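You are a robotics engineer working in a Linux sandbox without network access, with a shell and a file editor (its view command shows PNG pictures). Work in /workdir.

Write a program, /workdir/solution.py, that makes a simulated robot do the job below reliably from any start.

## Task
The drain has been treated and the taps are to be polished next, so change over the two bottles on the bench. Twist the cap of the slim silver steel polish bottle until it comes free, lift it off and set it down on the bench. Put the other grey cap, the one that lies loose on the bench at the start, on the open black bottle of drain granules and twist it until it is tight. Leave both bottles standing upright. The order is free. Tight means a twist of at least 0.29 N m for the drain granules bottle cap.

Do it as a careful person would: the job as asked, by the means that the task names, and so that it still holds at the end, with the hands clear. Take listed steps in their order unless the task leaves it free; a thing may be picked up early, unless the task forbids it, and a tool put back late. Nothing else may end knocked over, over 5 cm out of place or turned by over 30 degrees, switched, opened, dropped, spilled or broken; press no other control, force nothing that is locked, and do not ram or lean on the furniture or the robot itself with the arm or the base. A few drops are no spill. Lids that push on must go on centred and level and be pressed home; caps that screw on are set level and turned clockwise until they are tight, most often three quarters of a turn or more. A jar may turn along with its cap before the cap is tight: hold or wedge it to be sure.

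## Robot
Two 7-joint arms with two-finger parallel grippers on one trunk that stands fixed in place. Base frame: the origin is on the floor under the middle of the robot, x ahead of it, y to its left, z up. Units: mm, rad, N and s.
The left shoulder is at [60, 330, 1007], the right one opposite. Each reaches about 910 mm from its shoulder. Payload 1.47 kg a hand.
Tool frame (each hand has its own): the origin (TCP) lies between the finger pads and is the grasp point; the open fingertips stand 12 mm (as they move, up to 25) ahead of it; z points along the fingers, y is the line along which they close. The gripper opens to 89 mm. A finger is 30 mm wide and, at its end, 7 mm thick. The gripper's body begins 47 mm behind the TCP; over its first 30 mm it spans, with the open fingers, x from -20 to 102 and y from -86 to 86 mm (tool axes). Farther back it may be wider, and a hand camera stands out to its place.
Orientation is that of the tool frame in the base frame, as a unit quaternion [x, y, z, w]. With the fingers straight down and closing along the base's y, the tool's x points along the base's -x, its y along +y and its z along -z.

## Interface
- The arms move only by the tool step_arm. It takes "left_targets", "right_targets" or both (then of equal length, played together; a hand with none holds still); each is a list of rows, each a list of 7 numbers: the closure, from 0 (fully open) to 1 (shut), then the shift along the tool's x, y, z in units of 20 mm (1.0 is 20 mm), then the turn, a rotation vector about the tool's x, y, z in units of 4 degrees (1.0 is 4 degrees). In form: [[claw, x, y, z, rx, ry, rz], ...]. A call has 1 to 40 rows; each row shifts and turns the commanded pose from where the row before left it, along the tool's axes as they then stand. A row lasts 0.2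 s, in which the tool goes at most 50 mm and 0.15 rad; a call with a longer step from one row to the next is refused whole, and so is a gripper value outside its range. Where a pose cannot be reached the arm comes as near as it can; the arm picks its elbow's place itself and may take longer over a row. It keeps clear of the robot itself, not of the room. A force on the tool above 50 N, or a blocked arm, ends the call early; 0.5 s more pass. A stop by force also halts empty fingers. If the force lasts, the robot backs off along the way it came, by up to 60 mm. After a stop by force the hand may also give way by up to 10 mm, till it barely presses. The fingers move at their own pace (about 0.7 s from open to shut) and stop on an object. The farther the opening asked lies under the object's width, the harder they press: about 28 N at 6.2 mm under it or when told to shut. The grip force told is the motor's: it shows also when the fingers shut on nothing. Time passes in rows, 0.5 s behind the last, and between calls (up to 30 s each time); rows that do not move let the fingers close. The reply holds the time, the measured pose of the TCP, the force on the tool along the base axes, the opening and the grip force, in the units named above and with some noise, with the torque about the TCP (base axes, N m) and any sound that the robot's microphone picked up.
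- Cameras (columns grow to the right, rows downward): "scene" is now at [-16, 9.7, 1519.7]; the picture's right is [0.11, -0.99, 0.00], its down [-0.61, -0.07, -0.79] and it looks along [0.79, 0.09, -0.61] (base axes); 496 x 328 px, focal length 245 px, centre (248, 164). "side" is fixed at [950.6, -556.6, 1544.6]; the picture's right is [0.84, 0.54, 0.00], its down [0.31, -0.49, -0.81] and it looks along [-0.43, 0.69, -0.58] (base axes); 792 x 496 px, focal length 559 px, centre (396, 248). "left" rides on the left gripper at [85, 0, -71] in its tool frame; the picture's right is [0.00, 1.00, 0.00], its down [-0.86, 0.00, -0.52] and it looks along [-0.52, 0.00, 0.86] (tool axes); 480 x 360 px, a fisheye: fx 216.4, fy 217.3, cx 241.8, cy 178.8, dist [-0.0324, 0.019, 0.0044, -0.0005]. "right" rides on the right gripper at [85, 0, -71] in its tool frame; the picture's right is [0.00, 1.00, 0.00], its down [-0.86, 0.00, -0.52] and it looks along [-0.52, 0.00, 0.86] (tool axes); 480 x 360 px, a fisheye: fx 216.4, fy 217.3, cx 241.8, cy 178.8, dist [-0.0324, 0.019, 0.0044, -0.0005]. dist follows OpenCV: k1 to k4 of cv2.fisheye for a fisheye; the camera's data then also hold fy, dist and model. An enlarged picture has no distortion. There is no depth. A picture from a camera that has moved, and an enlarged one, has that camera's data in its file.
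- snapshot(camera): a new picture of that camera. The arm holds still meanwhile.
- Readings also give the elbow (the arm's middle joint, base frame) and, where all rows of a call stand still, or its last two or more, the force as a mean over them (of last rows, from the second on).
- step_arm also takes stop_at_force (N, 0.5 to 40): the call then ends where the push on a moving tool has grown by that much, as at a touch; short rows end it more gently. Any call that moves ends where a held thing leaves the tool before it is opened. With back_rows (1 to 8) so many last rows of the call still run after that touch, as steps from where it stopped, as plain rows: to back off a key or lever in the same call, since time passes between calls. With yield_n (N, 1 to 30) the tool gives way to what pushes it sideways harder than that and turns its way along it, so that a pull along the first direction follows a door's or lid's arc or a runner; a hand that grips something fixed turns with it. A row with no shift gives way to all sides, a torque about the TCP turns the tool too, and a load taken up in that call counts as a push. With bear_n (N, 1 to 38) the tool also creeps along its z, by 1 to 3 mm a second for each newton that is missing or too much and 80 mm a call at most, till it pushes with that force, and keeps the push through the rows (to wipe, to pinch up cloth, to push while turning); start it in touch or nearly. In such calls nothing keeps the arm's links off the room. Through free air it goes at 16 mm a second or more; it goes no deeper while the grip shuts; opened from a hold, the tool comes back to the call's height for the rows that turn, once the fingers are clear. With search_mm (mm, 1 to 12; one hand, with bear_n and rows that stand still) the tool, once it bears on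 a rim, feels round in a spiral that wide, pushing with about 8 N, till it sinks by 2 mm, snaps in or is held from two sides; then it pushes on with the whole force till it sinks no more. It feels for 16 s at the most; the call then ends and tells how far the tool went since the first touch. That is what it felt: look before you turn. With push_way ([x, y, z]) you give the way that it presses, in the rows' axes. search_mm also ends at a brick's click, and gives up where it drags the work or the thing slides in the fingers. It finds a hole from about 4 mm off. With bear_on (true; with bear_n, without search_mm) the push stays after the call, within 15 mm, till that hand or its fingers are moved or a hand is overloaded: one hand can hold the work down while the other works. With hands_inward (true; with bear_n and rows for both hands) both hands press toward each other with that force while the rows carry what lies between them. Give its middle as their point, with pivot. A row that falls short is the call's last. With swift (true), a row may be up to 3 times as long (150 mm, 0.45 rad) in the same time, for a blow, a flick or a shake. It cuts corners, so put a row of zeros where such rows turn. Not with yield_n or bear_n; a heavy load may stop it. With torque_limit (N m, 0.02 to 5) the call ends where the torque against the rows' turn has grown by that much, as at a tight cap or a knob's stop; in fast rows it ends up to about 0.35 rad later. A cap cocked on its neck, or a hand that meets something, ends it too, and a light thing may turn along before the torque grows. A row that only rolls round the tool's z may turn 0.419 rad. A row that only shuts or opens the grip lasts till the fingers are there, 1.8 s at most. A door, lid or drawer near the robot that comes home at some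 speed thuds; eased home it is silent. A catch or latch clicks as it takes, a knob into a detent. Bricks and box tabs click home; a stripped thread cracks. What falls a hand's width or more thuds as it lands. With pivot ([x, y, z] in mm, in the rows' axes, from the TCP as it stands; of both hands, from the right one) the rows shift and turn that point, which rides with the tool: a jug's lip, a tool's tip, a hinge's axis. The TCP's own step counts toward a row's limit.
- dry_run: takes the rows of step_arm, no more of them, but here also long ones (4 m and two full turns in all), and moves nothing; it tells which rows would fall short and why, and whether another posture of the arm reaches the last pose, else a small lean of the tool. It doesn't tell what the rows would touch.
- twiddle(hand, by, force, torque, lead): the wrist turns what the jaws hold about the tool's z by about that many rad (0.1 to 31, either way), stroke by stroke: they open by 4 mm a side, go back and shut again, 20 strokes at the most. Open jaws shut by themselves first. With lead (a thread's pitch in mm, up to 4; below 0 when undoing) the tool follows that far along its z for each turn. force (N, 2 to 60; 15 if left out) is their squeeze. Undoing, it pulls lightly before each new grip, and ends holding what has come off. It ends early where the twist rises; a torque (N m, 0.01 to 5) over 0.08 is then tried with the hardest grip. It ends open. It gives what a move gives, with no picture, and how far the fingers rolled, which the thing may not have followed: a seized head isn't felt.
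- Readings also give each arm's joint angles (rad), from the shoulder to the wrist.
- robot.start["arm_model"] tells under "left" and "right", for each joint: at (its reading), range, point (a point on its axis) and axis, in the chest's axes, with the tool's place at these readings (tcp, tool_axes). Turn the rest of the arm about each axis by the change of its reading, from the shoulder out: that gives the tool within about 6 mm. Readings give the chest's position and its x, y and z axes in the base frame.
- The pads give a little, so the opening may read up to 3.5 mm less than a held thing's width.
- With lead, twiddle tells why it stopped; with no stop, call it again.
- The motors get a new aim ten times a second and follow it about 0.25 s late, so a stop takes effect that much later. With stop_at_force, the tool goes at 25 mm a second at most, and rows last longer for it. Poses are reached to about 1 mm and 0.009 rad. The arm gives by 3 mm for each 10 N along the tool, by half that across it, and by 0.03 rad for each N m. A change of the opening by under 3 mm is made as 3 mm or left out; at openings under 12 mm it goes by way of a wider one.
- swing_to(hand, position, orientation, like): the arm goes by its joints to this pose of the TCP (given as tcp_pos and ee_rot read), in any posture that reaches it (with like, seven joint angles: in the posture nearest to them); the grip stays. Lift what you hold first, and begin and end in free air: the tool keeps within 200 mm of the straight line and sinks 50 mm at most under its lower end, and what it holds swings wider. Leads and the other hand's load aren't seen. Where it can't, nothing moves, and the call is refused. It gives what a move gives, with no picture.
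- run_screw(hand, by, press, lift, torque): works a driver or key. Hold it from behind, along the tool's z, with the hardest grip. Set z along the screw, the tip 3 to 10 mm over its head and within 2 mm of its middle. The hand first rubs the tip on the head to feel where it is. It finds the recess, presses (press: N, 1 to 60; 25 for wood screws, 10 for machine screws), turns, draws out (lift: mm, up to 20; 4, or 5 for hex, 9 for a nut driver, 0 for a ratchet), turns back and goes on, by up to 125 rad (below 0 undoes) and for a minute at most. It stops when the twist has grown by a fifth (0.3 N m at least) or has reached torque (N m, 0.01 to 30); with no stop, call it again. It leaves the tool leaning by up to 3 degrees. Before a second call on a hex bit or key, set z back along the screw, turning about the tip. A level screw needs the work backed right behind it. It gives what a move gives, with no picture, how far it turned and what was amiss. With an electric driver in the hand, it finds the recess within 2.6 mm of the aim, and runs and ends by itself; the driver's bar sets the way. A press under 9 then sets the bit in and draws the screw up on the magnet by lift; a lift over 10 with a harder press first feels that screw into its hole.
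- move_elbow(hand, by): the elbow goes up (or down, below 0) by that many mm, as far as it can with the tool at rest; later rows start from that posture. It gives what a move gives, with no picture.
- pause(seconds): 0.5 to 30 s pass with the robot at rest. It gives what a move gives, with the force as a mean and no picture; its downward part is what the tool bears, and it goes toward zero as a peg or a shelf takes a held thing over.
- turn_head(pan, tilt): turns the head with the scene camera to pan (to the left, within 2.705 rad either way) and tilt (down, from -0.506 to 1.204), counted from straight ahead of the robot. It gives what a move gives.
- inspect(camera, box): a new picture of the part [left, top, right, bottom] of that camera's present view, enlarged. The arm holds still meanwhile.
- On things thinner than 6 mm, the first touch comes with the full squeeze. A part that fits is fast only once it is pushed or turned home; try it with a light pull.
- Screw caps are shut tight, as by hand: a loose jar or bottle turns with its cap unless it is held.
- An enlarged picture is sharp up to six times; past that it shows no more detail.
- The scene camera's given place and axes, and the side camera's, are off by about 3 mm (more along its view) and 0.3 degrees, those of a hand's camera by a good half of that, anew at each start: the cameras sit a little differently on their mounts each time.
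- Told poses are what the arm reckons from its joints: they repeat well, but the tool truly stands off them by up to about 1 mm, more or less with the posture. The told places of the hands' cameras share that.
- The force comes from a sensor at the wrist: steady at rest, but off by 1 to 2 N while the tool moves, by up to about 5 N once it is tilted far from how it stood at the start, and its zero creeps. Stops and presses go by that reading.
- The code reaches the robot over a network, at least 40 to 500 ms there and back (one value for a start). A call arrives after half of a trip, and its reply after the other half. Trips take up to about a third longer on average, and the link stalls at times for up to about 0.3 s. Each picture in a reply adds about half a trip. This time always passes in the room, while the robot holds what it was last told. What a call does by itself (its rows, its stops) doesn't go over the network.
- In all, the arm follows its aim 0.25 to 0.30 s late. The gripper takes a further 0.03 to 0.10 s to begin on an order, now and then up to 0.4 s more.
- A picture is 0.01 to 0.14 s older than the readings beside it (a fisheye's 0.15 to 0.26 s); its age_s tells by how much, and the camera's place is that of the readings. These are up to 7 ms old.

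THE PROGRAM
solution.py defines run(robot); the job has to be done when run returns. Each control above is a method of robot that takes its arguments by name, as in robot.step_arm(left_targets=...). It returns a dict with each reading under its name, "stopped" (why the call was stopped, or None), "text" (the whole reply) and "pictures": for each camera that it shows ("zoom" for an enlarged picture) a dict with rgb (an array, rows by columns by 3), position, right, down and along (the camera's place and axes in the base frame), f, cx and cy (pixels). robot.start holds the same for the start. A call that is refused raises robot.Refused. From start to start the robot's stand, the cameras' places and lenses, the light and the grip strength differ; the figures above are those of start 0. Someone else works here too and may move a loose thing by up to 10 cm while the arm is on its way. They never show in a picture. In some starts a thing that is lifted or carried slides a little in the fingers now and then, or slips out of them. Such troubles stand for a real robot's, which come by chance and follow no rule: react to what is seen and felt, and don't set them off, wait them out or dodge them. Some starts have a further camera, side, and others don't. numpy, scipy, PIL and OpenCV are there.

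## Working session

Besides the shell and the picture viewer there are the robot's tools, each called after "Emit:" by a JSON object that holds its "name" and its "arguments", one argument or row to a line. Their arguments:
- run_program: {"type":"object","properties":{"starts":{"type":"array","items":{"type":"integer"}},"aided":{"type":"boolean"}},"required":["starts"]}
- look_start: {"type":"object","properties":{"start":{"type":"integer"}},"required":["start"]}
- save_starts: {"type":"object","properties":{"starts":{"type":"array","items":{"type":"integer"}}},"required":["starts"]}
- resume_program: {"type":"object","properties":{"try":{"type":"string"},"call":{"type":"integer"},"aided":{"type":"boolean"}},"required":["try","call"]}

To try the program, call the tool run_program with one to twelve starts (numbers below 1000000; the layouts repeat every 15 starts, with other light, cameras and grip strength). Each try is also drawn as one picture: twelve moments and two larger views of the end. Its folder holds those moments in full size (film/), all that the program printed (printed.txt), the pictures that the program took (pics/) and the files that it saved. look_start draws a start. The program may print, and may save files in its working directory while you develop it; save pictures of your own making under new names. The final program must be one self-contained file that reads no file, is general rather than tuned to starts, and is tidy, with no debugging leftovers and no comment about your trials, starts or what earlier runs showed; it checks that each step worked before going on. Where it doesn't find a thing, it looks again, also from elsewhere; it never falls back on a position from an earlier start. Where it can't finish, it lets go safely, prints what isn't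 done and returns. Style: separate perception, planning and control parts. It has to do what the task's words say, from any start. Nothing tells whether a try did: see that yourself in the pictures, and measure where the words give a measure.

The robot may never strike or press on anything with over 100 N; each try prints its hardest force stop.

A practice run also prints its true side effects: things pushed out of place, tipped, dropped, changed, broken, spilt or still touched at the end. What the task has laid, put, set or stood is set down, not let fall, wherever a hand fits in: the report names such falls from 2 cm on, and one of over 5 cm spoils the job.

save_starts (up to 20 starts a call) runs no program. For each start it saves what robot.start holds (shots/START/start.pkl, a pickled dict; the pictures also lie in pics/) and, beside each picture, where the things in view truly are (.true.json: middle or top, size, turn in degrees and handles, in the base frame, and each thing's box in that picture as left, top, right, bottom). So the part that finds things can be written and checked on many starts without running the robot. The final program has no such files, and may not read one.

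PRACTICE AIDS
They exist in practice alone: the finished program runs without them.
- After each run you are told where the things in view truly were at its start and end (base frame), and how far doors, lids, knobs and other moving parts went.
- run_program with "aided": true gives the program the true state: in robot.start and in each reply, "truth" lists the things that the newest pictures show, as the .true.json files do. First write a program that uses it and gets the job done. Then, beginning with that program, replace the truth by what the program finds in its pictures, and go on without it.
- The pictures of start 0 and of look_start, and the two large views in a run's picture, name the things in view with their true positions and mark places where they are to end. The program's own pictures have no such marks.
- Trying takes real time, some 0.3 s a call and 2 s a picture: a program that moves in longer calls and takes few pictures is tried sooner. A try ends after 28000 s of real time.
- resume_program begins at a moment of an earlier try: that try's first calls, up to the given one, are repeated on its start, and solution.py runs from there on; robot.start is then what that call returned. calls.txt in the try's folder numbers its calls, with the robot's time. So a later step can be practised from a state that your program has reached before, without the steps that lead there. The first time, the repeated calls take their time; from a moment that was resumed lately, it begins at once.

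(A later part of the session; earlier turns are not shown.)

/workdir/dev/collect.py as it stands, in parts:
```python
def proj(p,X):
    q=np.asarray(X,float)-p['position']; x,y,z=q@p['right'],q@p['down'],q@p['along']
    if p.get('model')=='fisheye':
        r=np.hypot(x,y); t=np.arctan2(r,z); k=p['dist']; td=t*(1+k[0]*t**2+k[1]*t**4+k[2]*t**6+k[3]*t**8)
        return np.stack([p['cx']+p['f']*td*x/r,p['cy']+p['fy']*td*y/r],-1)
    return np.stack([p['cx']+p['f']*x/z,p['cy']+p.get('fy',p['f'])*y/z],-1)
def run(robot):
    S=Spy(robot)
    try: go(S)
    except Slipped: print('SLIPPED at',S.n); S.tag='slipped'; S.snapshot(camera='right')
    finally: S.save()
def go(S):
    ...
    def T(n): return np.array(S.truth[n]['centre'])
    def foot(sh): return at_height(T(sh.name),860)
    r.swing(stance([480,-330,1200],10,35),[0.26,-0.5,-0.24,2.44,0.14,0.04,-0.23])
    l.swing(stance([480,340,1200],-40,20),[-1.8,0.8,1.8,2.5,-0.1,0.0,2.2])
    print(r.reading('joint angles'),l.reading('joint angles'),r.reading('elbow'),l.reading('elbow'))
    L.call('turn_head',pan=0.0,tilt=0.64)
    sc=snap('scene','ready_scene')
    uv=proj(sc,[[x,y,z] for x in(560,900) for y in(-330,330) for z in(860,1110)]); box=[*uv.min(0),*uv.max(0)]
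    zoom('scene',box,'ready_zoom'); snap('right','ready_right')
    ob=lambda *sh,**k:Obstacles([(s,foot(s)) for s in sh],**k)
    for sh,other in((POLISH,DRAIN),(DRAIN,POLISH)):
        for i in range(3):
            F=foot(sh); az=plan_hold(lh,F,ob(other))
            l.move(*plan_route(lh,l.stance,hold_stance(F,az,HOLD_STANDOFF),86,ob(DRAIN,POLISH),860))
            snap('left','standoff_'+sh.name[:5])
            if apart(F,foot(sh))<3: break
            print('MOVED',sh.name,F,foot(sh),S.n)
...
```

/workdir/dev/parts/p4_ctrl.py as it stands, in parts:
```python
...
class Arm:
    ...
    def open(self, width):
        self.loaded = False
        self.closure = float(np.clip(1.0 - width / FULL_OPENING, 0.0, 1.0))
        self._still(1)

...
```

View /workdir/pics/m.png

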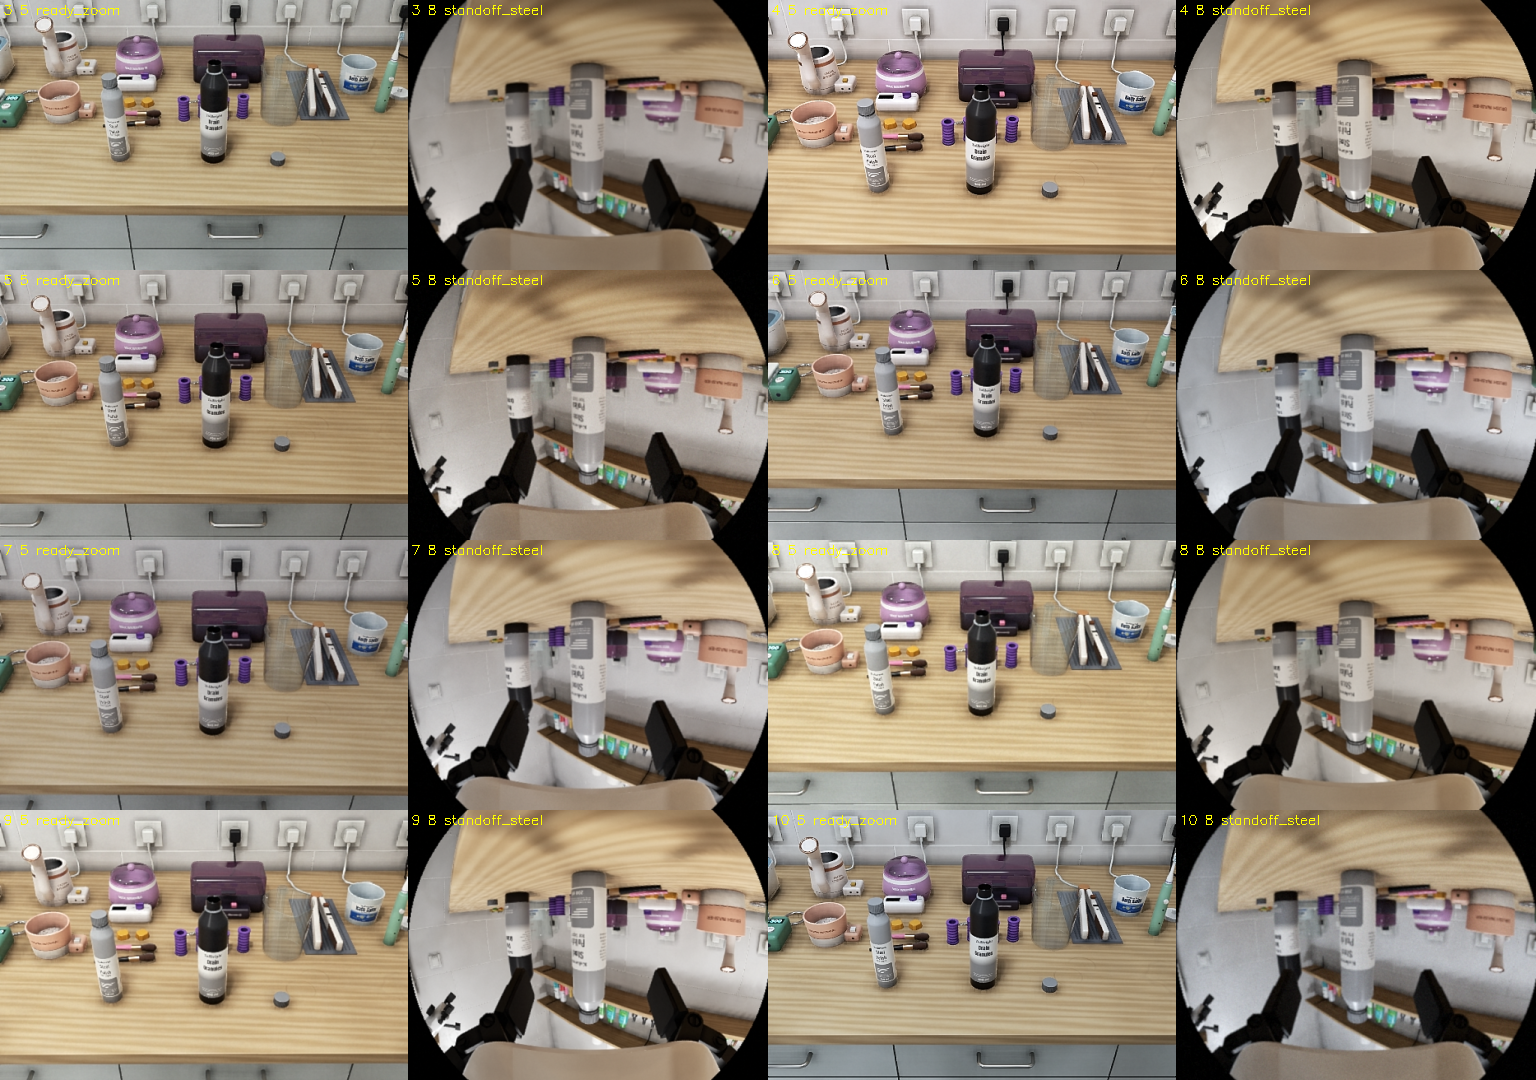

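View /workdir/pics/m2.png

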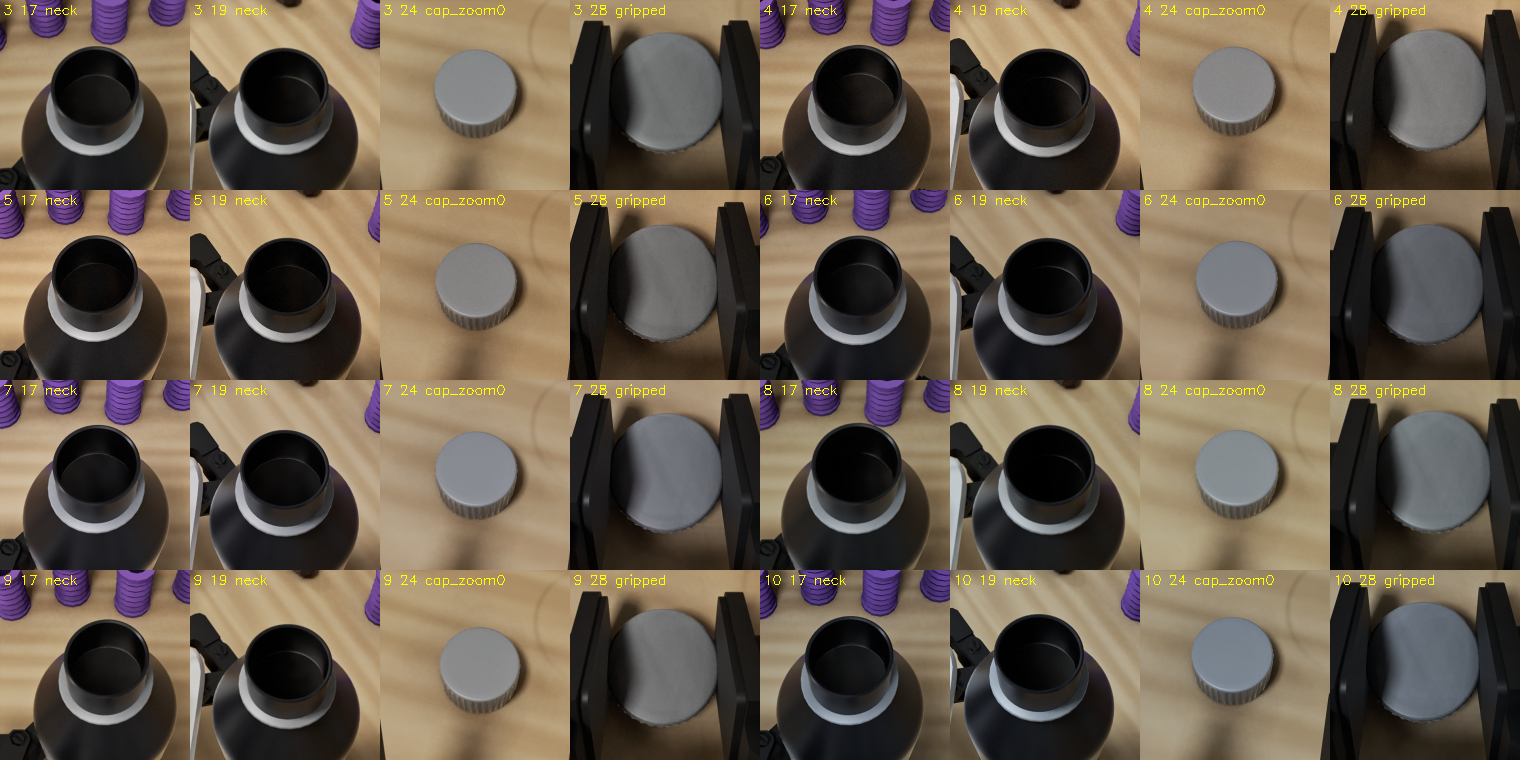

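```bash
cd /workdir && cat > dev/data.py <<'E'
import pickle,cv2,glob,numpy as np
np.set_printoptions(precision=2,suppress=True,linewidth=200)
def load(run):
    L=pickle.load(open(f'{run}/log.pkl','rb'))
    for e in L: e['pic']['rgb']=cv2.imdecode(e['pic']['rgb'],1); e['run']=run.split('/')[-1]
    return L
def entries(tag,pat='runs/01[56]_*'):
    for r in sorted(glob.glob(pat)):
        try: L=load(r)
        except FileNotFoundError: continue
        for e in L:
            if tag in e['tag']: yield e
def T(e,n): return np.array(e['truth'][n]['centre'],float)
def proj(p,X):
    q=np.asarray(X,float)-p['position']; x,y,z=q@p['right'],q@p['down'],q@p['along']
    if p.get('model')=='fisheye':
        r=np.hypot(x,y); t=np.arctan2(r,z); k=p['dist']; td=t*(1+k[0]*t**2+k[1]*t**4+k[2]*t**6+k[3]*t**8)
        return np.stack([p['cx']+p['f']*td*x/r,p['cy']+p['fy']*td*y/r],-1)
    return np.stack([p['cx']+p['f']*x/z,p['cy']+p.get('fy',p['f'])*y/z],-1)
def grid(ims,cols,h,out='pics/m.png'):
    ims=[cv2.resize(i,(round(i.shape[1]*h/i.shape[0]),h),interpolation=cv2.INTER_AREA) for i in ims]
    rows=[np.hstack(ims[k:k+cols]) for k in range(0,len(ims),cols)]
    W=max(r.shape[1] for r in rows)
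    cv2.imwrite(out,np.vstack([np.pad(r,((0,0),(0,W-r.shape[1]),(0,0))) for r in rows])[:,:,::-1])
D,P,C,PC='drain granules bottle','steel polish bottle','drain granules bottle cap','steel polish bottle cap'
E
cat > dev/t4.py <<'E'
import sys; sys.path.insert(0,'dev')
from data import *
def col(p,X):
    im=cv2.GaussianBlur(p['rgb'].astype(np.float32),(0,0),1.5); uv=proj(p,X).reshape(-1,2).astype(int)
    c=np.log(np.median(im[uv[:,1],uv[:,0]],0)+8); return np.array([c[0]-c[2],c[1]-(c[0]+c[2])/2,np.exp(c[1])-8])
for tag in('ready_zoom','standoff_steel','ready_right'):
  print(tag)
  for e in entries(tag):
    p=e['pic']; d=T(e,D); q=T(e,P); X=d[0]
    w=col(p,[[X-60+i*8,200+j*12,860] for i in range(-3,3) for j in range(-3,3)])
    def body(c,r,z):
        v=np.array(p['position'])-c; v[2]=0; v/=np.linalg.norm(v); return col(p,[[*(c+v*r)[:2],860+z+k] for k in range(-4,5)])
    f=lambda c:np.r_[(c-w)[:2],c[2]/w[2]]
    print(e['run'][4:],p['rgb'].shape[:2],int(p['f']),w,'pol',f(body(q,23,150)),f(body(q,23,8)),'drain',f(body(d,30,175)),f(body(d,30,75)),'cap',f(col(p,[X-20,-170,875])), 'jug',f(col(p,[X+150,-200,880])))
# profile pictures
ims=[]
for tag,n in(('standoff_steel',P),('standoff_drain',D)):
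  for e in list(entries(tag))[2:5]:
    p=e['pic']; c=T(e,n); c[2]=860; v=c-p['position']; v[2]=0; v/=np.linalg.norm(v); s=np.array([v[1],-v[0],0])
    a,b=np.meshgrid(np.arange(-45,45,.33),np.arange(265,-20,-.33))
    uv=proj(p,c+a[...,None]*s+b[...,None]*[0,0,1]).astype(np.float32)-.5
    im=cv2.remap(p['rgb'],uv[...,0],uv[...,1],cv2.INTER_CUBIC)
    for z in range(0,261,10):
        y=int((265-z)/.33); cv2.line(im,(0,y),(10,y),(255,0,0)); cv2.putText(im,str(z),(12,y+4),0,.35,(255,255,0))
    for r in(-30,-23,-15.5,15.5,23,30): x=int((r+45)/.33); im[::6,x]=(0,255,0)
    ims.append(im)
grid(ims,6,860)
E
python dev/t4.py
```

```text
ready_zoom
start2 (328, 496) 530 [  0.33   0.06 174.89] pol [-0.34 -0.06  0.87] [-0.15 -0.04  0.55] drain [-0.32 -0.08  0.16] [-0.31 -0.06  0.74] cap [-0.38 -0.06  0.81] jug [-0.09 -0.02  0.73]
start10 (328, 496) 529 [  0.29   0.06 171.18] pol [-0.36 -0.06  0.85] [-0.25 -0.06  0.51] drain [-0.39 -0.08  0.13] [-0.31 -0.06  0.83] cap [-0.42 -0.06  0.82] jug [-0.11 -0.03  0.73]
start3 (328, 496) 531 [  0.33   0.07 177.63] pol [-0.33 -0.07  0.83] [-0.04 -0.04  0.47] drain [-0.35 -0.09  0.1 ] [-0.28 -0.06  0.69] cap [-0.38 -0.06  0.83] jug [-0.08 -0.02  0.74]
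start4 (328, 496) 532 [  0.36   0.06 189.54] pol [-0.33 -0.07  0.79] [-0.05 -0.06  0.45] drain [-0.35 -0.11  0.1 ] [-0.28 -0.07  0.71] cap [-0.4  -0.07  0.84] jug [-0.06 -0.03  0.71]
start5 (328, 496) 530 [  0.38   0.07 165.72] pol [-0.36 -0.07  0.85] [-0.15 -0.05  0.48] drain [-0.27 -0.09  0.14] [-0.3  -0.08  0.74] cap [-0.39 -0.07  0.82] jug [-0.07 -0.03  0.7 ]
start6 (328, 496) 531 [  0.34   0.05 171.72] pol [-0.36 -0.06  0.93] [-0.28 -0.06  0.64] drain [-0.31 -0.09  0.17] [-0.31 -0.05  1.02] cap [-0.32 -0.05  0.83] jug [-0.12 -0.02  0.76]
start7 (328, 496) 530 [  0.3    0.05 160.45] pol [-0.3  -0.06  0.8 ] [-0.12 -0.07  0.48] drain [-0.34 -0.12  0.09] [-0.26 -0.06  0.77] cap [-0.37 -0.06  0.85] jug [-0.04 -0.01  0.75]
start8 (328, 496) 531 [  0.33   0.07 201.29] pol [-0.3  -0.06  0.81] [ 0.11 -0.01  0.62] drain [-0.32 -0.08  0.11] [-0.26 -0.06  0.69] cap [-0.36 -0.07  0.79] jug [-0.05 -0.01  0.71]
start9 (328, 496) 530 [  0.36   0.07 192.33] pol [-0.32 -0.07  0.8 ] [-0.09 -0.01  0.5 ] drain [-0.32 -0.1   0.11] [-0.27 -0.07  0.72] cap [-0.38 -0.07  0.83] jug [-0.05 -0.03  0.73]
standoff_steel
start2 (360, 480) 216 [ 0.36  0.06 92.24] pol [-0.39 -0.06  0.98] [-0.27 -0.05  0.55] drain [-0.31 -0.09  0.16] [-0.36 -0.06  0.94] cap [-0.25 -0.05  0.78] jug [-0.34 -0.03  0.83]
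start10 (360, 480) 216 [  0.32   0.04 160.6 ] pol [-0.39 -0.06  0.9 ] [-0.27 -0.06  0.53] drain [-0.25 -0.08  0.15] [-0.35 -0.05  0.94] cap [-0.16 -0.03  0.91] jug [-0.35 -0.04  0.75]
start3 (360, 480) 216 [  0.41   0.06 146.65] pol [-0.38 -0.06  0.91] [-0.25 -0.06  0.46] drain [-0.2  -0.07  0.12] [-0.34 -0.06  0.85] cap [-0.24 -0.04  0.66] jug [-0.32 -0.04  0.75]
start4 (360, 480) 216 [  0.44   0.07 167.4 ] pol [-0.37 -0.07  0.96] [-0.24 -0.07  0.54] drain [ 0.18 -0.04  0.07] [-0.34 -0.07  0.89] cap [-0.26 -0.05  0.77] jug [-0.31 -0.05  0.81]
start5 (360, 480) 216 [  0.42   0.06 156.86] pol [-0.38 -0.06  1.07] [-0.15 -0.02  0.43] drain [-0.35 -0.08  0.26] [-0.36 -0.07  0.88] cap [-0.26 -0.06  0.57] jug [-0.33 -0.05  0.75]
start6 (360, 480) 216 [  0.32   0.05 163.16] pol [-0.38 -0.06  0.95] [-0.28 -0.06  0.49] drain [-0.15 -0.06  0.12] [-0.36 -0.06  0.85] cap [-0.28 -0.05  0.66] jug [-0.34 -0.04  0.76]
start7 (360, 480) 216 [  0.32   0.04 171.07] pol [-0.32 -0.06  0.97] [-0.22 -0.06  0.56] drain [-0.34 -0.07  0.24] [-0.3  -0.06  0.83] cap [-0.21 -0.04  0.67] jug [-0.29 -0.04  0.71]
start8 (360, 480) 216 [  0.4    0.06 155.37] pol [-0.35 -0.06  0.97] [-0.23 -0.05  0.53] drain [-0.32 -0.06  0.24] [-0.33 -0.06  0.85] cap [-0.26 -0.05  0.65] jug [-0.3  -0.04  0.77]
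start9 (360, 480) 216 [  0.37   0.06 177.93] pol [-0.36 -0.06  1.01] [-0.24 -0.06  0.54] drain [ 0.13 -0.04  0.09] [-0.33 -0.06  0.86] cap [-0.21 -0.04  0.83] jug [-0.3  -0.04  0.79]
ready_right
start2 (360, 480) 216 [  0.33   0.05 179.5 ] pol [-0.3  -0.06  0.53] [-0.04 -0.03  0.42] drain [-0.17 -0.07  0.07] [-0.24 -0.04  0.56] cap [-0.41 -0.05  0.81] jug [-0.08 -0.02  0.67]
start10 (360, 480) 216 [  0.26   0.05 161.88] pol [-0.3  -0.06  0.55] [-0.03 -0.04  0.4 ] drain [-0.21 -0.04  0.06] [-0.24 -0.04  0.51] cap [-0.41 -0.05  0.8 ] jug [-0.07 -0.01  0.64]
start3 (360, 480) 216 [  0.38   0.06 173.22] pol [-0.28 -0.06  0.56] [ 0.04 -0.02  0.46] drain [-0.16 -0.06  0.07] [-0.22 -0.05  0.6 ] cap [-0.39 -0.05  0.84] jug [-0.07 -0.02  0.69]
start4 (360, 480) 216 [  0.39   0.06 166.62] pol [-0.24 -0.07  0.52] [ 0.07 -0.02  0.57] drain [ 0.08 -0.01  0.06] [-0.16 -0.06  0.47] cap [-0.39 -0.06  0.84] jug [-0.04 -0.05  0.67]
start5 (360, 480) 216 [  0.41   0.05 166.54] pol [-0.29 -0.06  0.56] [-0.02 -0.04  0.4 ] drain [-0.16 -0.05  0.07] [-0.22 -0.05  0.59] cap [-0.39 -0.06  0.8 ] jug [-0.08 -0.02  0.68]
start6 (360, 480) 216 [  0.35   0.04 148.01] pol [-0.32 -0.05  0.6 ] [-0.   -0.03  0.45] drain [-0.24 -0.07  0.06] [-0.26 -0.05  0.56] cap [-0.43 -0.06  0.8 ] jug [-0.07 -0.01  0.63]
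start7 (360, 480) 216 [  0.3    0.03 187.26] pol [-0.24 -0.06  0.55] [ 0.07 -0.02  0.44] drain [-0.06 -0.07  0.08] [-0.16 -0.05  0.55] cap [-0.36 -0.05  0.84] jug [-0.01 -0.02  0.66]
start8 (360, 480) 216 [  0.31   0.07 153.78] pol [-0.27 -0.06  0.56] [ 0.06 -0.02  0.5 ] drain [-0.14 -0.06  0.06] [-0.2  -0.05  0.48] cap [-0.38 -0.06  0.81] jug [-0.07 -0.02  0.69]
start9 (360, 480) 216 [  0.38   0.06 172.1 ] pol [-0.28 -0.06  0.57] [ 0.03 -0.03  0.42] drain [-0.07 -0.06  0.06] [-0.2  -0.05  0.56] cap [-0.38 -0.06  0.83] jug [-0.07 -0.03  0.66]
```

View /workdir/pics/m.png

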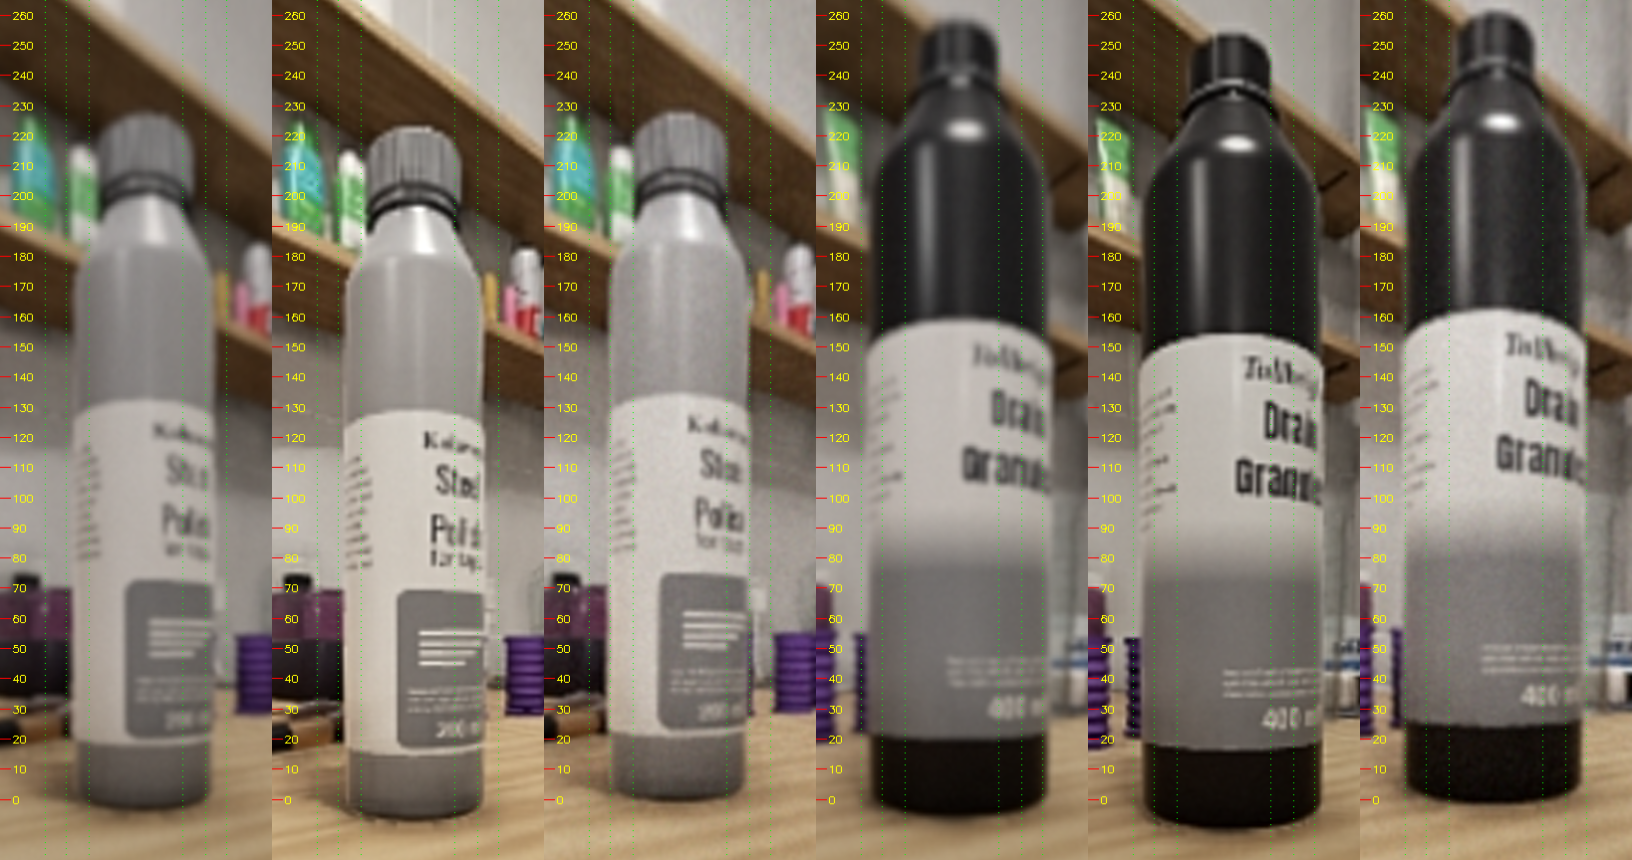

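```bash
cd /workdir && cat dev/e6.py dev/e9.py dev/e11.py; grep -n "def " dev/xlib.py; tail -32 runs/012_start2/printed.txt | cut -c1-220; tail -22 runs/008_start2/printed.txt | cut -c1-200
```

```text
def thing(b,n): return [t for t in b.r['truth'] if t['name']==n][0]
def look(b,cam='right'):
    r=b.call('inspect',camera=cam,box=[180,160,300,280]); b.r=dict(b.r,truth=r['truth'])
def st(b,tag):
    r=b.r; c=thing(b,'drain granules bottle cap'); B=thing(b,'drain granules bottle'); p,R=b.pose('right')
    print(b.n,tag,'az %.1f'%np.degrees(np.arctan2(R[1,2],R[0,2])),p,'F',r['right_wrist_force'],'T',r['right_wrist_torque'],'LT',r['left_wrist_torque'][2],'w',r['right_opening'],'| cap',c['centre'],c['yaw'],c['tilt'],'| b',B['centre'][:2],B['yaw'],B['tilt'])
def run(robot):
    b=Bot(robot)
    X=thing(b,'drain granules bottle')['centre'][0]
    K=np.array([X-20,-170,860.]); B=np.array([X,-20,860.]); R=att(12,35,True)
    b.swing('right',[X-190,-300,1100],att(5,35,True),[0.26,-0.3,-0.24,2.44,0.14,0.04,-0.23])
    b.swing('left',[X-170,300,1060],att(-40,20,False),[-1.0,0.6,1.2,2.3,0.1,-0.2,2.2]); b.show('left')
    R=att(-40,20,False)
    b.move('left',[X-170,200,1060],R)
    b.move('left',B+100*UP-120*R[:,2],R)
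    b.move('left',B+100*UP-6*R[:,2],R,step=15); b.grip('left',1); b.show('left')
    b.claw['right']=0.4; R=att(12,35,True)
    b.move('right',K+100*UP-60*head(12),R); look(b)
    K=np.array(thing(b,'drain granules bottle cap')['centre']); K[2]=860
    P=K-9*head(12); P[2]=887
    b.move('right',P+30*UP,R); b.move('right',P,R,step=10); b.grip('right',1); st(b,'gripped')
    b.move('right',P+20*UP,R)
    R=att(50,35,True)
    b.move('right',[X-40,-110,1160],R); 
    B=np.array(thing(b,'drain granules bottle')['centre']); B[2]=860
    b.move('right',B+285*UP-9*head(50),R); look(b); st(b,'above')
    for i in range(2):
        d=np.array(thing(b,'drain granules bottle')['centre'])-thing(b,'drain granules bottle cap')['centre']; d[2]=0
        b.move('right',b.pose('right')[0]+d,R); st(b,'centred')
    b.move('right',b.pose('right')[0]-30*UP,R,step=2,stop_at_force=3); st(b,'touch')
    b.call('pause',seconds=0.5); st(b,'rest'); look(b)
    for k in range(3):
        p=b.pose('right')[0]; c=np.array(thing(b,'drain granules bottle cap')['centre'])
        for j in range(3):
            b.orbit('right',c,-18,dz=-0.3,torque_limit=0.4); st(b,'turn')
        b.grip('right',0.5); st(b,'open')
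        b.orbit('right',c,50-np.degrees(np.arctan2(b.pose('right')[1][1,2],b.pose('right')[1][0,2])),turn=6); st(b,'back')
        b.grip('right',1); st(b,'shut')
def run(robot):
    b=Bot(robot); b.claw['right']=1; look(b)
    P0=b.pose('right')[0]; 
    for (f,l,tilt) in ((1.5,0,0),(2.5,0,0),(3.5,0,0),(-2.5,0,0),(-3.5,0,0),(0,2.5,0),(0,-3.5,0),(0,0,6),(0,0,-6),(0,0,10)):
        R=att(50,35+tilt,True)
        b.move('right',P0,R)
        d=np.array(thing(b,'drain granules bottle')['centre'])-thing(b,'drain granules bottle cap')['centre']; d[2]=0
        P=b.pose('right')[0]+d+f*head(50)+l*head(140)
        b.move('right',P,R); c=thing(b,'drain granules bottle cap')['centre']
        r=robot.step_arm(right_targets=b.rows('right',[(P-UP*2*k,R) for k in range(1,16)]),stop_at_force=4); b.r=r
        st(b,f'{f} {l} {tilt} from {c[:2]}')
        b.move('right',b.pose('right')[0]+25*UP,R,step=5)
def st(b,tag):
    r=b.r; c=thing(b,'steel polish bottle cap'); B=thing(b,'steel polish bottle'); p,R=b.pose('right')
    print(b.n,tag,'az %.1f'%np.degrees(np.arctan2(R[1,2],R[0,2])),p[2],'F',r['right_wrist_force'],'T',r['right_wrist_torque'][2],'LT',r['left_wrist_torque'][2],'w',r['right_opening'],r['right_gripper_force'],'| cap',c['centre'],c['yaw'],c['tilt'],'| b',B['centre'],B['yaw'],B['tilt'])
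def run(robot):
    b=Bot(robot)
    X=thing(b,'steel polish bottle')['centre'][0]
    B=np.array([X,200,860.])
    b.swing('right',[X-190,-300,1130],att(5,35,True),[0.26,-0.3,-0.24,2.44,0.14,0.04,-0.23])
    R=att(-40,20,False)
    b.swing('left',[X-170,350,1060],R,[-1.0,0.6,1.2,2.3,0.1,-0.2,2.2]); b.show('left')
    b.move('left',B+105*UP-120*R[:,2],R); b.snap('left')
    b.move('left',B+105*UP-6*R[:,2],R,step=15); b.grip('left',1); b.show('left')
    p=b.pose('left')[0]; d=np.array([700-X,-50,0])
    b.move('left',p+5*UP,R); b.show('left'); b.move('left',p+5*UP+d,R,step=10); b.show('left')
    b.move('left',p+d-2*UP,R,step=1,stop_at_force=3); b.show('left')
    b.claw['right']=0.5
    B=np.array(thing(b,'steel polish bottle')['centre']); B[2]=860
    R=att(5,35,True)
    b.move('right',[600,-100,1170],R)
    b.move('right',B+260*UP-50*head(5),R); look(b); b.show('right')
    b.move('right',B+226*UP-9*head(5),R,step=10); look(b); st(b,'at')
    b.grip('right',1); st(b,'shut')
    for k in range(10):
        b.orbit('right',B,3); st(b,'undo')
    b.orbit('right',B,25,dz=0.3); st(b,'undo'); b.show('right'); b.snap('side')
    for k in range(9):
        r=b.move('right',b.pose('right')[0]+16*UP,step=1.5,stop_at_force=3); st(b,'pull')
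        if not r['stopped']: break
        b.grip('right',0.5)
        p=B-9*head(5); p[2]=thing(b,'steel polish bottle cap')['centre'][2]+19
        b.move('right',p,R,turn=6); b.grip('right',1)
        b.orbit('right',B,55,dz=0.5); st(b,'undo')
    look(b); b.snap('side')
4:def rodr(a,t):
8:    def __init__(s,m,chest):
12:    def fk(s,q):
18:    def ik(s,p,R,q,it=60):
29:def att(az,pitch,camup):
35:def head(az): return np.array([np.cos(np.radians(az)),np.sin(np.radians(az)),0])
37:    def __init__(s,robot):
43:    def call(s,name,**k):
49:    def pose(s,h): return np.array(s.r[h+'_tcp_pos']),Rot.from_quat(s.r[h+'_ee_rot']).as_matrix()
50:    def show(s,h,tag=''):
53:    def swing(s,h,p,R,like=None):
56:    def rows(s,h,poses,start=None):
61:    def move(s,h,p1,R1=None,step=25,turn=5,**k):
67:    def orbit(s,h,c,deg,dz=0,turn=3,**k):
72:    def grip(s,h,c,n=1):
75:    def zoom(s,cam,box): return s.call('inspect',camera=cam,box=[int(x) for x in box])['pictures']['zoom']
76:    def snap(s,cam): return s.call('snapshot',camera=cam)['pictures'][cam]
77:def proj(p,X):
83:def around(p,X,w,h=None):
87:def truth(b,key='cap'):
 [0. 0. 0.] 3 0 err [-0.1  0.1  0. ] [ 0.05  0.02 -0.09] t 30.4
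 [0. 0. 0.] 3 0 err [-0.1  0.1  0. ] [ 0.05  0.02 -0.09] t 31.6
 [ 0.  0. 30.] 3 0 err [0.3 0.5 0.3] [ 0.05  0.02 -0.09] t 32.8
      again [0. 0. 0.] 2 0 err [ 0.2 -0.1 -0.8] [ 0.05  0.02 -0.09] t 33.8
 [ -0.  -0. -30.] 3 0 err [ 0.1 -0.7 -0.8] [ 0.05  0.02 -0.09] t 35.0
      again [0. 0. 0.] 2 0 err [-0.1 -0.4 -0.6] [0. 0. 0.] t 36.0
 [-0. -0. -6.] 3 0 err [-0.2 -0.4  0. ] [ 0.05  0.02 -0.09] t 37.2
      again [0. 0. 0.] 2 0 err [-0.1 -0.4  0.2] [ 0.05  0.02 -0.09] t 38.2
 [1. 0. 0.] 1 0 err [ 0.  -0.1  0. ] [ 0.05  0.02 -0.09] t 39.0
      again [0. 0. 0.] 2 0 err [-0.1  0.   0. ] [ 0.05  0.02 -0.09] t 40.0
 [0.  0.6 0. ] 1 0 err [-0.1 -0.6  0. ] [ 0.05  0.02 -0.09] t 40.8
      again [0. 0. 0.] 2 0 err [-0.1 -0.6  0. ] [ 0.05  0.02 -0.09] t 41.9
 [-1.  -0.6  0. ] 1 0 err [-0.1 -0.5 -0.1] [0. 0. 0.] t 42.7
      again [0. 0. 0.] 2 0 err [ 0.1 -0.6  0. ] [ 0.05  0.02 -0.09] t 43.7
 [0. 0. 6.] 3 0 err [ 0.2 -0.4 -0.6] [0. 0. 0.] t 44.9
      again [0. 0. 0.] 2 0 err [ 0.2 -0.5 -0.6] [0. 0. 0.] t 45.9
 [ 0.  0. 30.] 3 4 err [-0.1 -0.2 -0.7] [0. 0. 0.] t 47.9
 [ -0.  -0. -30.] 3 4 err [ 0.3 -0.5 -0.2] [0. 0. 0.] t 49.9
 [-0. -0. -6.] 3 4 err [ 0.2 -0.4 -0.4] [ 0.05  0.02 -0.09] t 51.9
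 [1. 0. 0.] 1 4 err [ 0.1 -0.3 -0.3] [ 0.05  0.02 -0.09] t 53.5
 [0.  0.6 0. ] 1 4 err [ 0.1 -0.9 -0.2] [ 0.05  0.02 -0.09] t 55.1
 [-1.  -0.6  0. ] 1 4 err [ 0.2 -0.4 -0.4] [ 0.05  0.02 -0.09] t 56.8
 [0. 0. 6.] 3 4 err [ 0.3 -0.7 -0.7] [ 0.05  0.02 -0.09] t 58.8
3 2.5 0 az 50.2 [ 735.   -25.4 1135.4] F [0.2, 0.2, 0.8] T [0.01, 0.08, 0.03] LT 0.08 w 33.2 | cap [741.0, -17.0, 1117.0] -52.0 1 | b [740.0, -20.0] -90.0 0
    step_arm stopped in row 3 (right hand): it sank and bears again, or is held from two sides; the commanded pose is now the measured one ['the right tool went since the first touch: [1.2, -3.0, -11.4]', 'stopped in row
4 searched 71.3 az 50.5 [ 736.   -28.4 1123.9] F [-0.3, -0.3, 0.8] T [0.08, 0.02, 0.06] LT 0.12 w 33.2 | cap [742.0, -20.0, 1106.0] -52.0 1 | b [741.0, -20.0] -88.0 1
5 up az 50.2 [ 736.2  -28.3 1149. ] F [0.3, -0.1, 0.1] T [0.04, 0.07, 0.05] LT 0.08 w 33.2 | cap [742.0, -20.0, 1131.0] -52.0 0 | b [741.0, -20.0] -88.0 0
7 0 -3.0 az 49.7 [ 737.   -29.3 1135.3] F [0.4, 0.2, 0.6] T [0.05, 0.06, 0.04] LT 0.08 w 33.2 | cap [743.0, -21.0, 1117.0] -53.0 0 | b [741.0, -20.0] -88.0 0
    step_arm stopped in row 3 (right hand): it sank and bears again, or is held from two sides; the commanded pose is now the measured one ['the right tool went since the first touch: [-1.9, 2.1, -11.7]', 'stopped in row
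8 searched 83.4 az 50.0 [ 734.9  -27.  1123.7] F [0.0, -0.6, 0.4] T [0.05, 0.07, 0.06] LT 0.08 w 33.2 | cap [741.0, -19.0, 1106.0] -52.0 0 | b [741.0, -19.0] -88.0 0
9 up az 50.0 [ 735.6  -27.6 1149. ] F [0.1, -0.3, 0.2] T [0.05, 0.06, 0.04] LT 0.07 w 33.2 | cap [742.0, -20.0, 1131.0] -52.0 0 | b [740.0, -19.0] -88.0 0
17 centred az 49.9 [ 734.6  -28.3 1145.5] F [0.2, 0.1, -0.1] T [0.04, 0.04, 0.04] LT 0.05 w 33.2 | cap [741.0, -20.0, 1127.0] -52.0 0 | b [740.0, -20.0] -90.0 0
    step_arm stopped in row 14 (right hand): the force on the tool changed by as much as was asked; the commanded pose now lies on the row's line, as far along as the tool got ["stopped in row 14 (rig
18 touch az 49.9 [ 733.9  -28.4 1123.5] F [0.3, 0.5, 1.2] T [0.07, 0.18, 0.01] LT 0.07 w 33.2 | cap [740.0, -20.0, 1106.0] -52.0 0 | b [740.0, -20.0] -90.0 0
19 rest az 49.8 [ 734.   -28.4 1123.5] F [0.3, 0.2, 0.3] T [0.06, 0.1, 0.03] LT 0.06 w 33.2 | cap [740.0, -20.0, 1106.0] -52.0 0 | b [740.0, -20.0] -90.0 0
21 turn az 32.5 [ 732.3  -27.6 1123.4] F [-0.1, 0.7, 2.0] T [0.12, 0.09, 0.03] LT 0.11 w 33.2 | cap [741.0, -22.0, 1105.0] -69.0 0 | b [740.0, -21.0] -89.0 0
22 turn az 14.4 [ 730.8  -24.2 1123.2] F [0.8, 1.3, 1.4] T [0.15, 0.07, 0.05] LT 0.02 w 33.2 | cap [740.0, -22.0, 1105.0] -87.0 0 | b [740.0, -21.0] -89.0 0
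23 turn az -3.9 [ 730.2  -20.8 1122.6] F [1.4, 1.7, 0.3] T [0.27, 0.12, 0.03] LT 0.03 w 33.2 | cap [740.0, -22.0, 1105.0] -106.0 0 | b [740.0, -21.0] -89.0 0
24 open az -4.0 [ 729.4  -20.7 1122.5] F [0.3, 0.0, -0.1] T [0.03, 0.02, 0.01] LT 0.07 w 44.0 | cap [741.0, -20.0, 1105.0] -106.0 0 | b [741.0, -20.0] -89.0 0
25 back az 50.0 [ 734.9  -28.9 1122.6] F [0.2, 0.1, -0.2] T [0.05, 0.03, 0.01] LT 0.06 w 44.0 | cap [741.0, -21.0, 1105.0] -106.0 1 | b [740.0, -20.0] -89.0 1
26 shut az 50.0 [ 734.7  -28.5 1122.1] F [-0.2, 0.0, -0.1] T [0.06, 0.0, -0.01] LT 0.05 w 33.2 | cap [741.0, -21.0, 1105.0] -105.0 0 | b [740.0, -20.0] -89.0 0
27 turn az 32.2 [ 733.1  -27.6 1121.9] F [-0.2, 1.2, -0.1] T [0.16, 0.08, 0.05] LT 0.09 w 33.2 | cap [741.0, -22.0, 1105.0] -123.0 1 | b [741.0, -21.0] -89.0 1
28 turn az 14.5 [ 731.5  -24.6 1121.3] F [0.7, 0.8, 0.5] T [0.08, 0.09, 0.04] LT 0.01 w 33.2 | cap [741.0, -22.0, 1105.0] -141.0 1 | b [740.0, -21.0] -89.0 1
29 turn az -3.4 [ 731.   -21.8 1121. ] F [0.3, 1.4, 0.6] T [0.27, 0.19, 0.03] LT 0.01 w 33.2 | cap [741.0, -23.0, 1105.0] -159.0 1 | b [740.0, -21.0] -89.0 1
30 open az -3.7 [ 730.9  -22.  1120.6] F [0.2, 0.1, -0.1] T [0.03, 0.02, -0.01] LT 0.06 w 44.0 | cap [742.0, -21.0, 1105.0] -159.0 1 | b [741.0, -20.0] -89.0 1
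31 back az 50.1 [ 735.7  -29.5 1121.1] F [0.4, -0.2, 0.0] T [0.05, 0.07, 0.05] LT 0.09 w 44.0 | cap [741.0, -22.0, 1105.0] -159.0 1 | b [740.0, -20.0] -89.0 1
32 shut az 50.2 [ 735.6  -29.1 1121.2] F [0.1, 0.2, -0.1] T [0.08, 0.03, -0.01] LT 0.08 w 33.2 | cap [741.0, -21.0, 1105.0] -159.0 1 | b [740.0, -20.0] -89.0 1
33 turn az 32.0 [ 732.9  -27.4 1120.9] F [0.7, 0.6, 2.6] T [0.07, 0.15, 0.03] LT 0.06 w 32.8 | cap [741.0, -22.0, 1104.0] -177.0 1 | b [740.0, -21.0] -89.0 1
34 turn az 14.5 [ 731.2  -25.3 1120.6] F [0.4, 1.4, 3.0] T [0.15, 0.15, 0.02] LT 0.01 w 32.8 | cap [741.0, -23.0, 1104.0] 165.0 1 | b [740.0, -21.0] -89.0 1
35 turn az -3.7 [ 730.7  -20.9 1120.2] F [1.0, 1.5, 3.1] T [0.33, 0.16, 0.03] LT 0.0 w 33.2 | cap [740.0, -22.0, 1104.0] 147.0 0 | b [740.0, -21.0] -89.0 1
36 open az -4.1 [ 730.5  -21.2 1118.7] F [0.1, 0.2, 0.1] T [0.02, 0.04, -0.03] LT 0.05 w 44.4 | cap [741.0, -21.0, 1104.0] 147.0 1 | b [741.0, -20.0] -89.0 1
37 back az 50.1 [ 735.4  -29.1 1120.4] F [0.1, 0.0, -0.1] T [0.06, 0.05, 0.03] LT 0.06 w 44.4 | cap [741.0, -22.0, 1104.0] 147.0 1 | b [740.0, -20.0] -89.0 1
38 shut az 50.1 [ 735.6  -29.2 1119.4] F [0.5, 0.0, 0.1] T [0.04, 0.06, 0.04] LT 0.07 w 33.2 | cap [741.0, -22.0, 1104.0] 147.0 1 | b [740.0, -20.0] -89.0 1
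```

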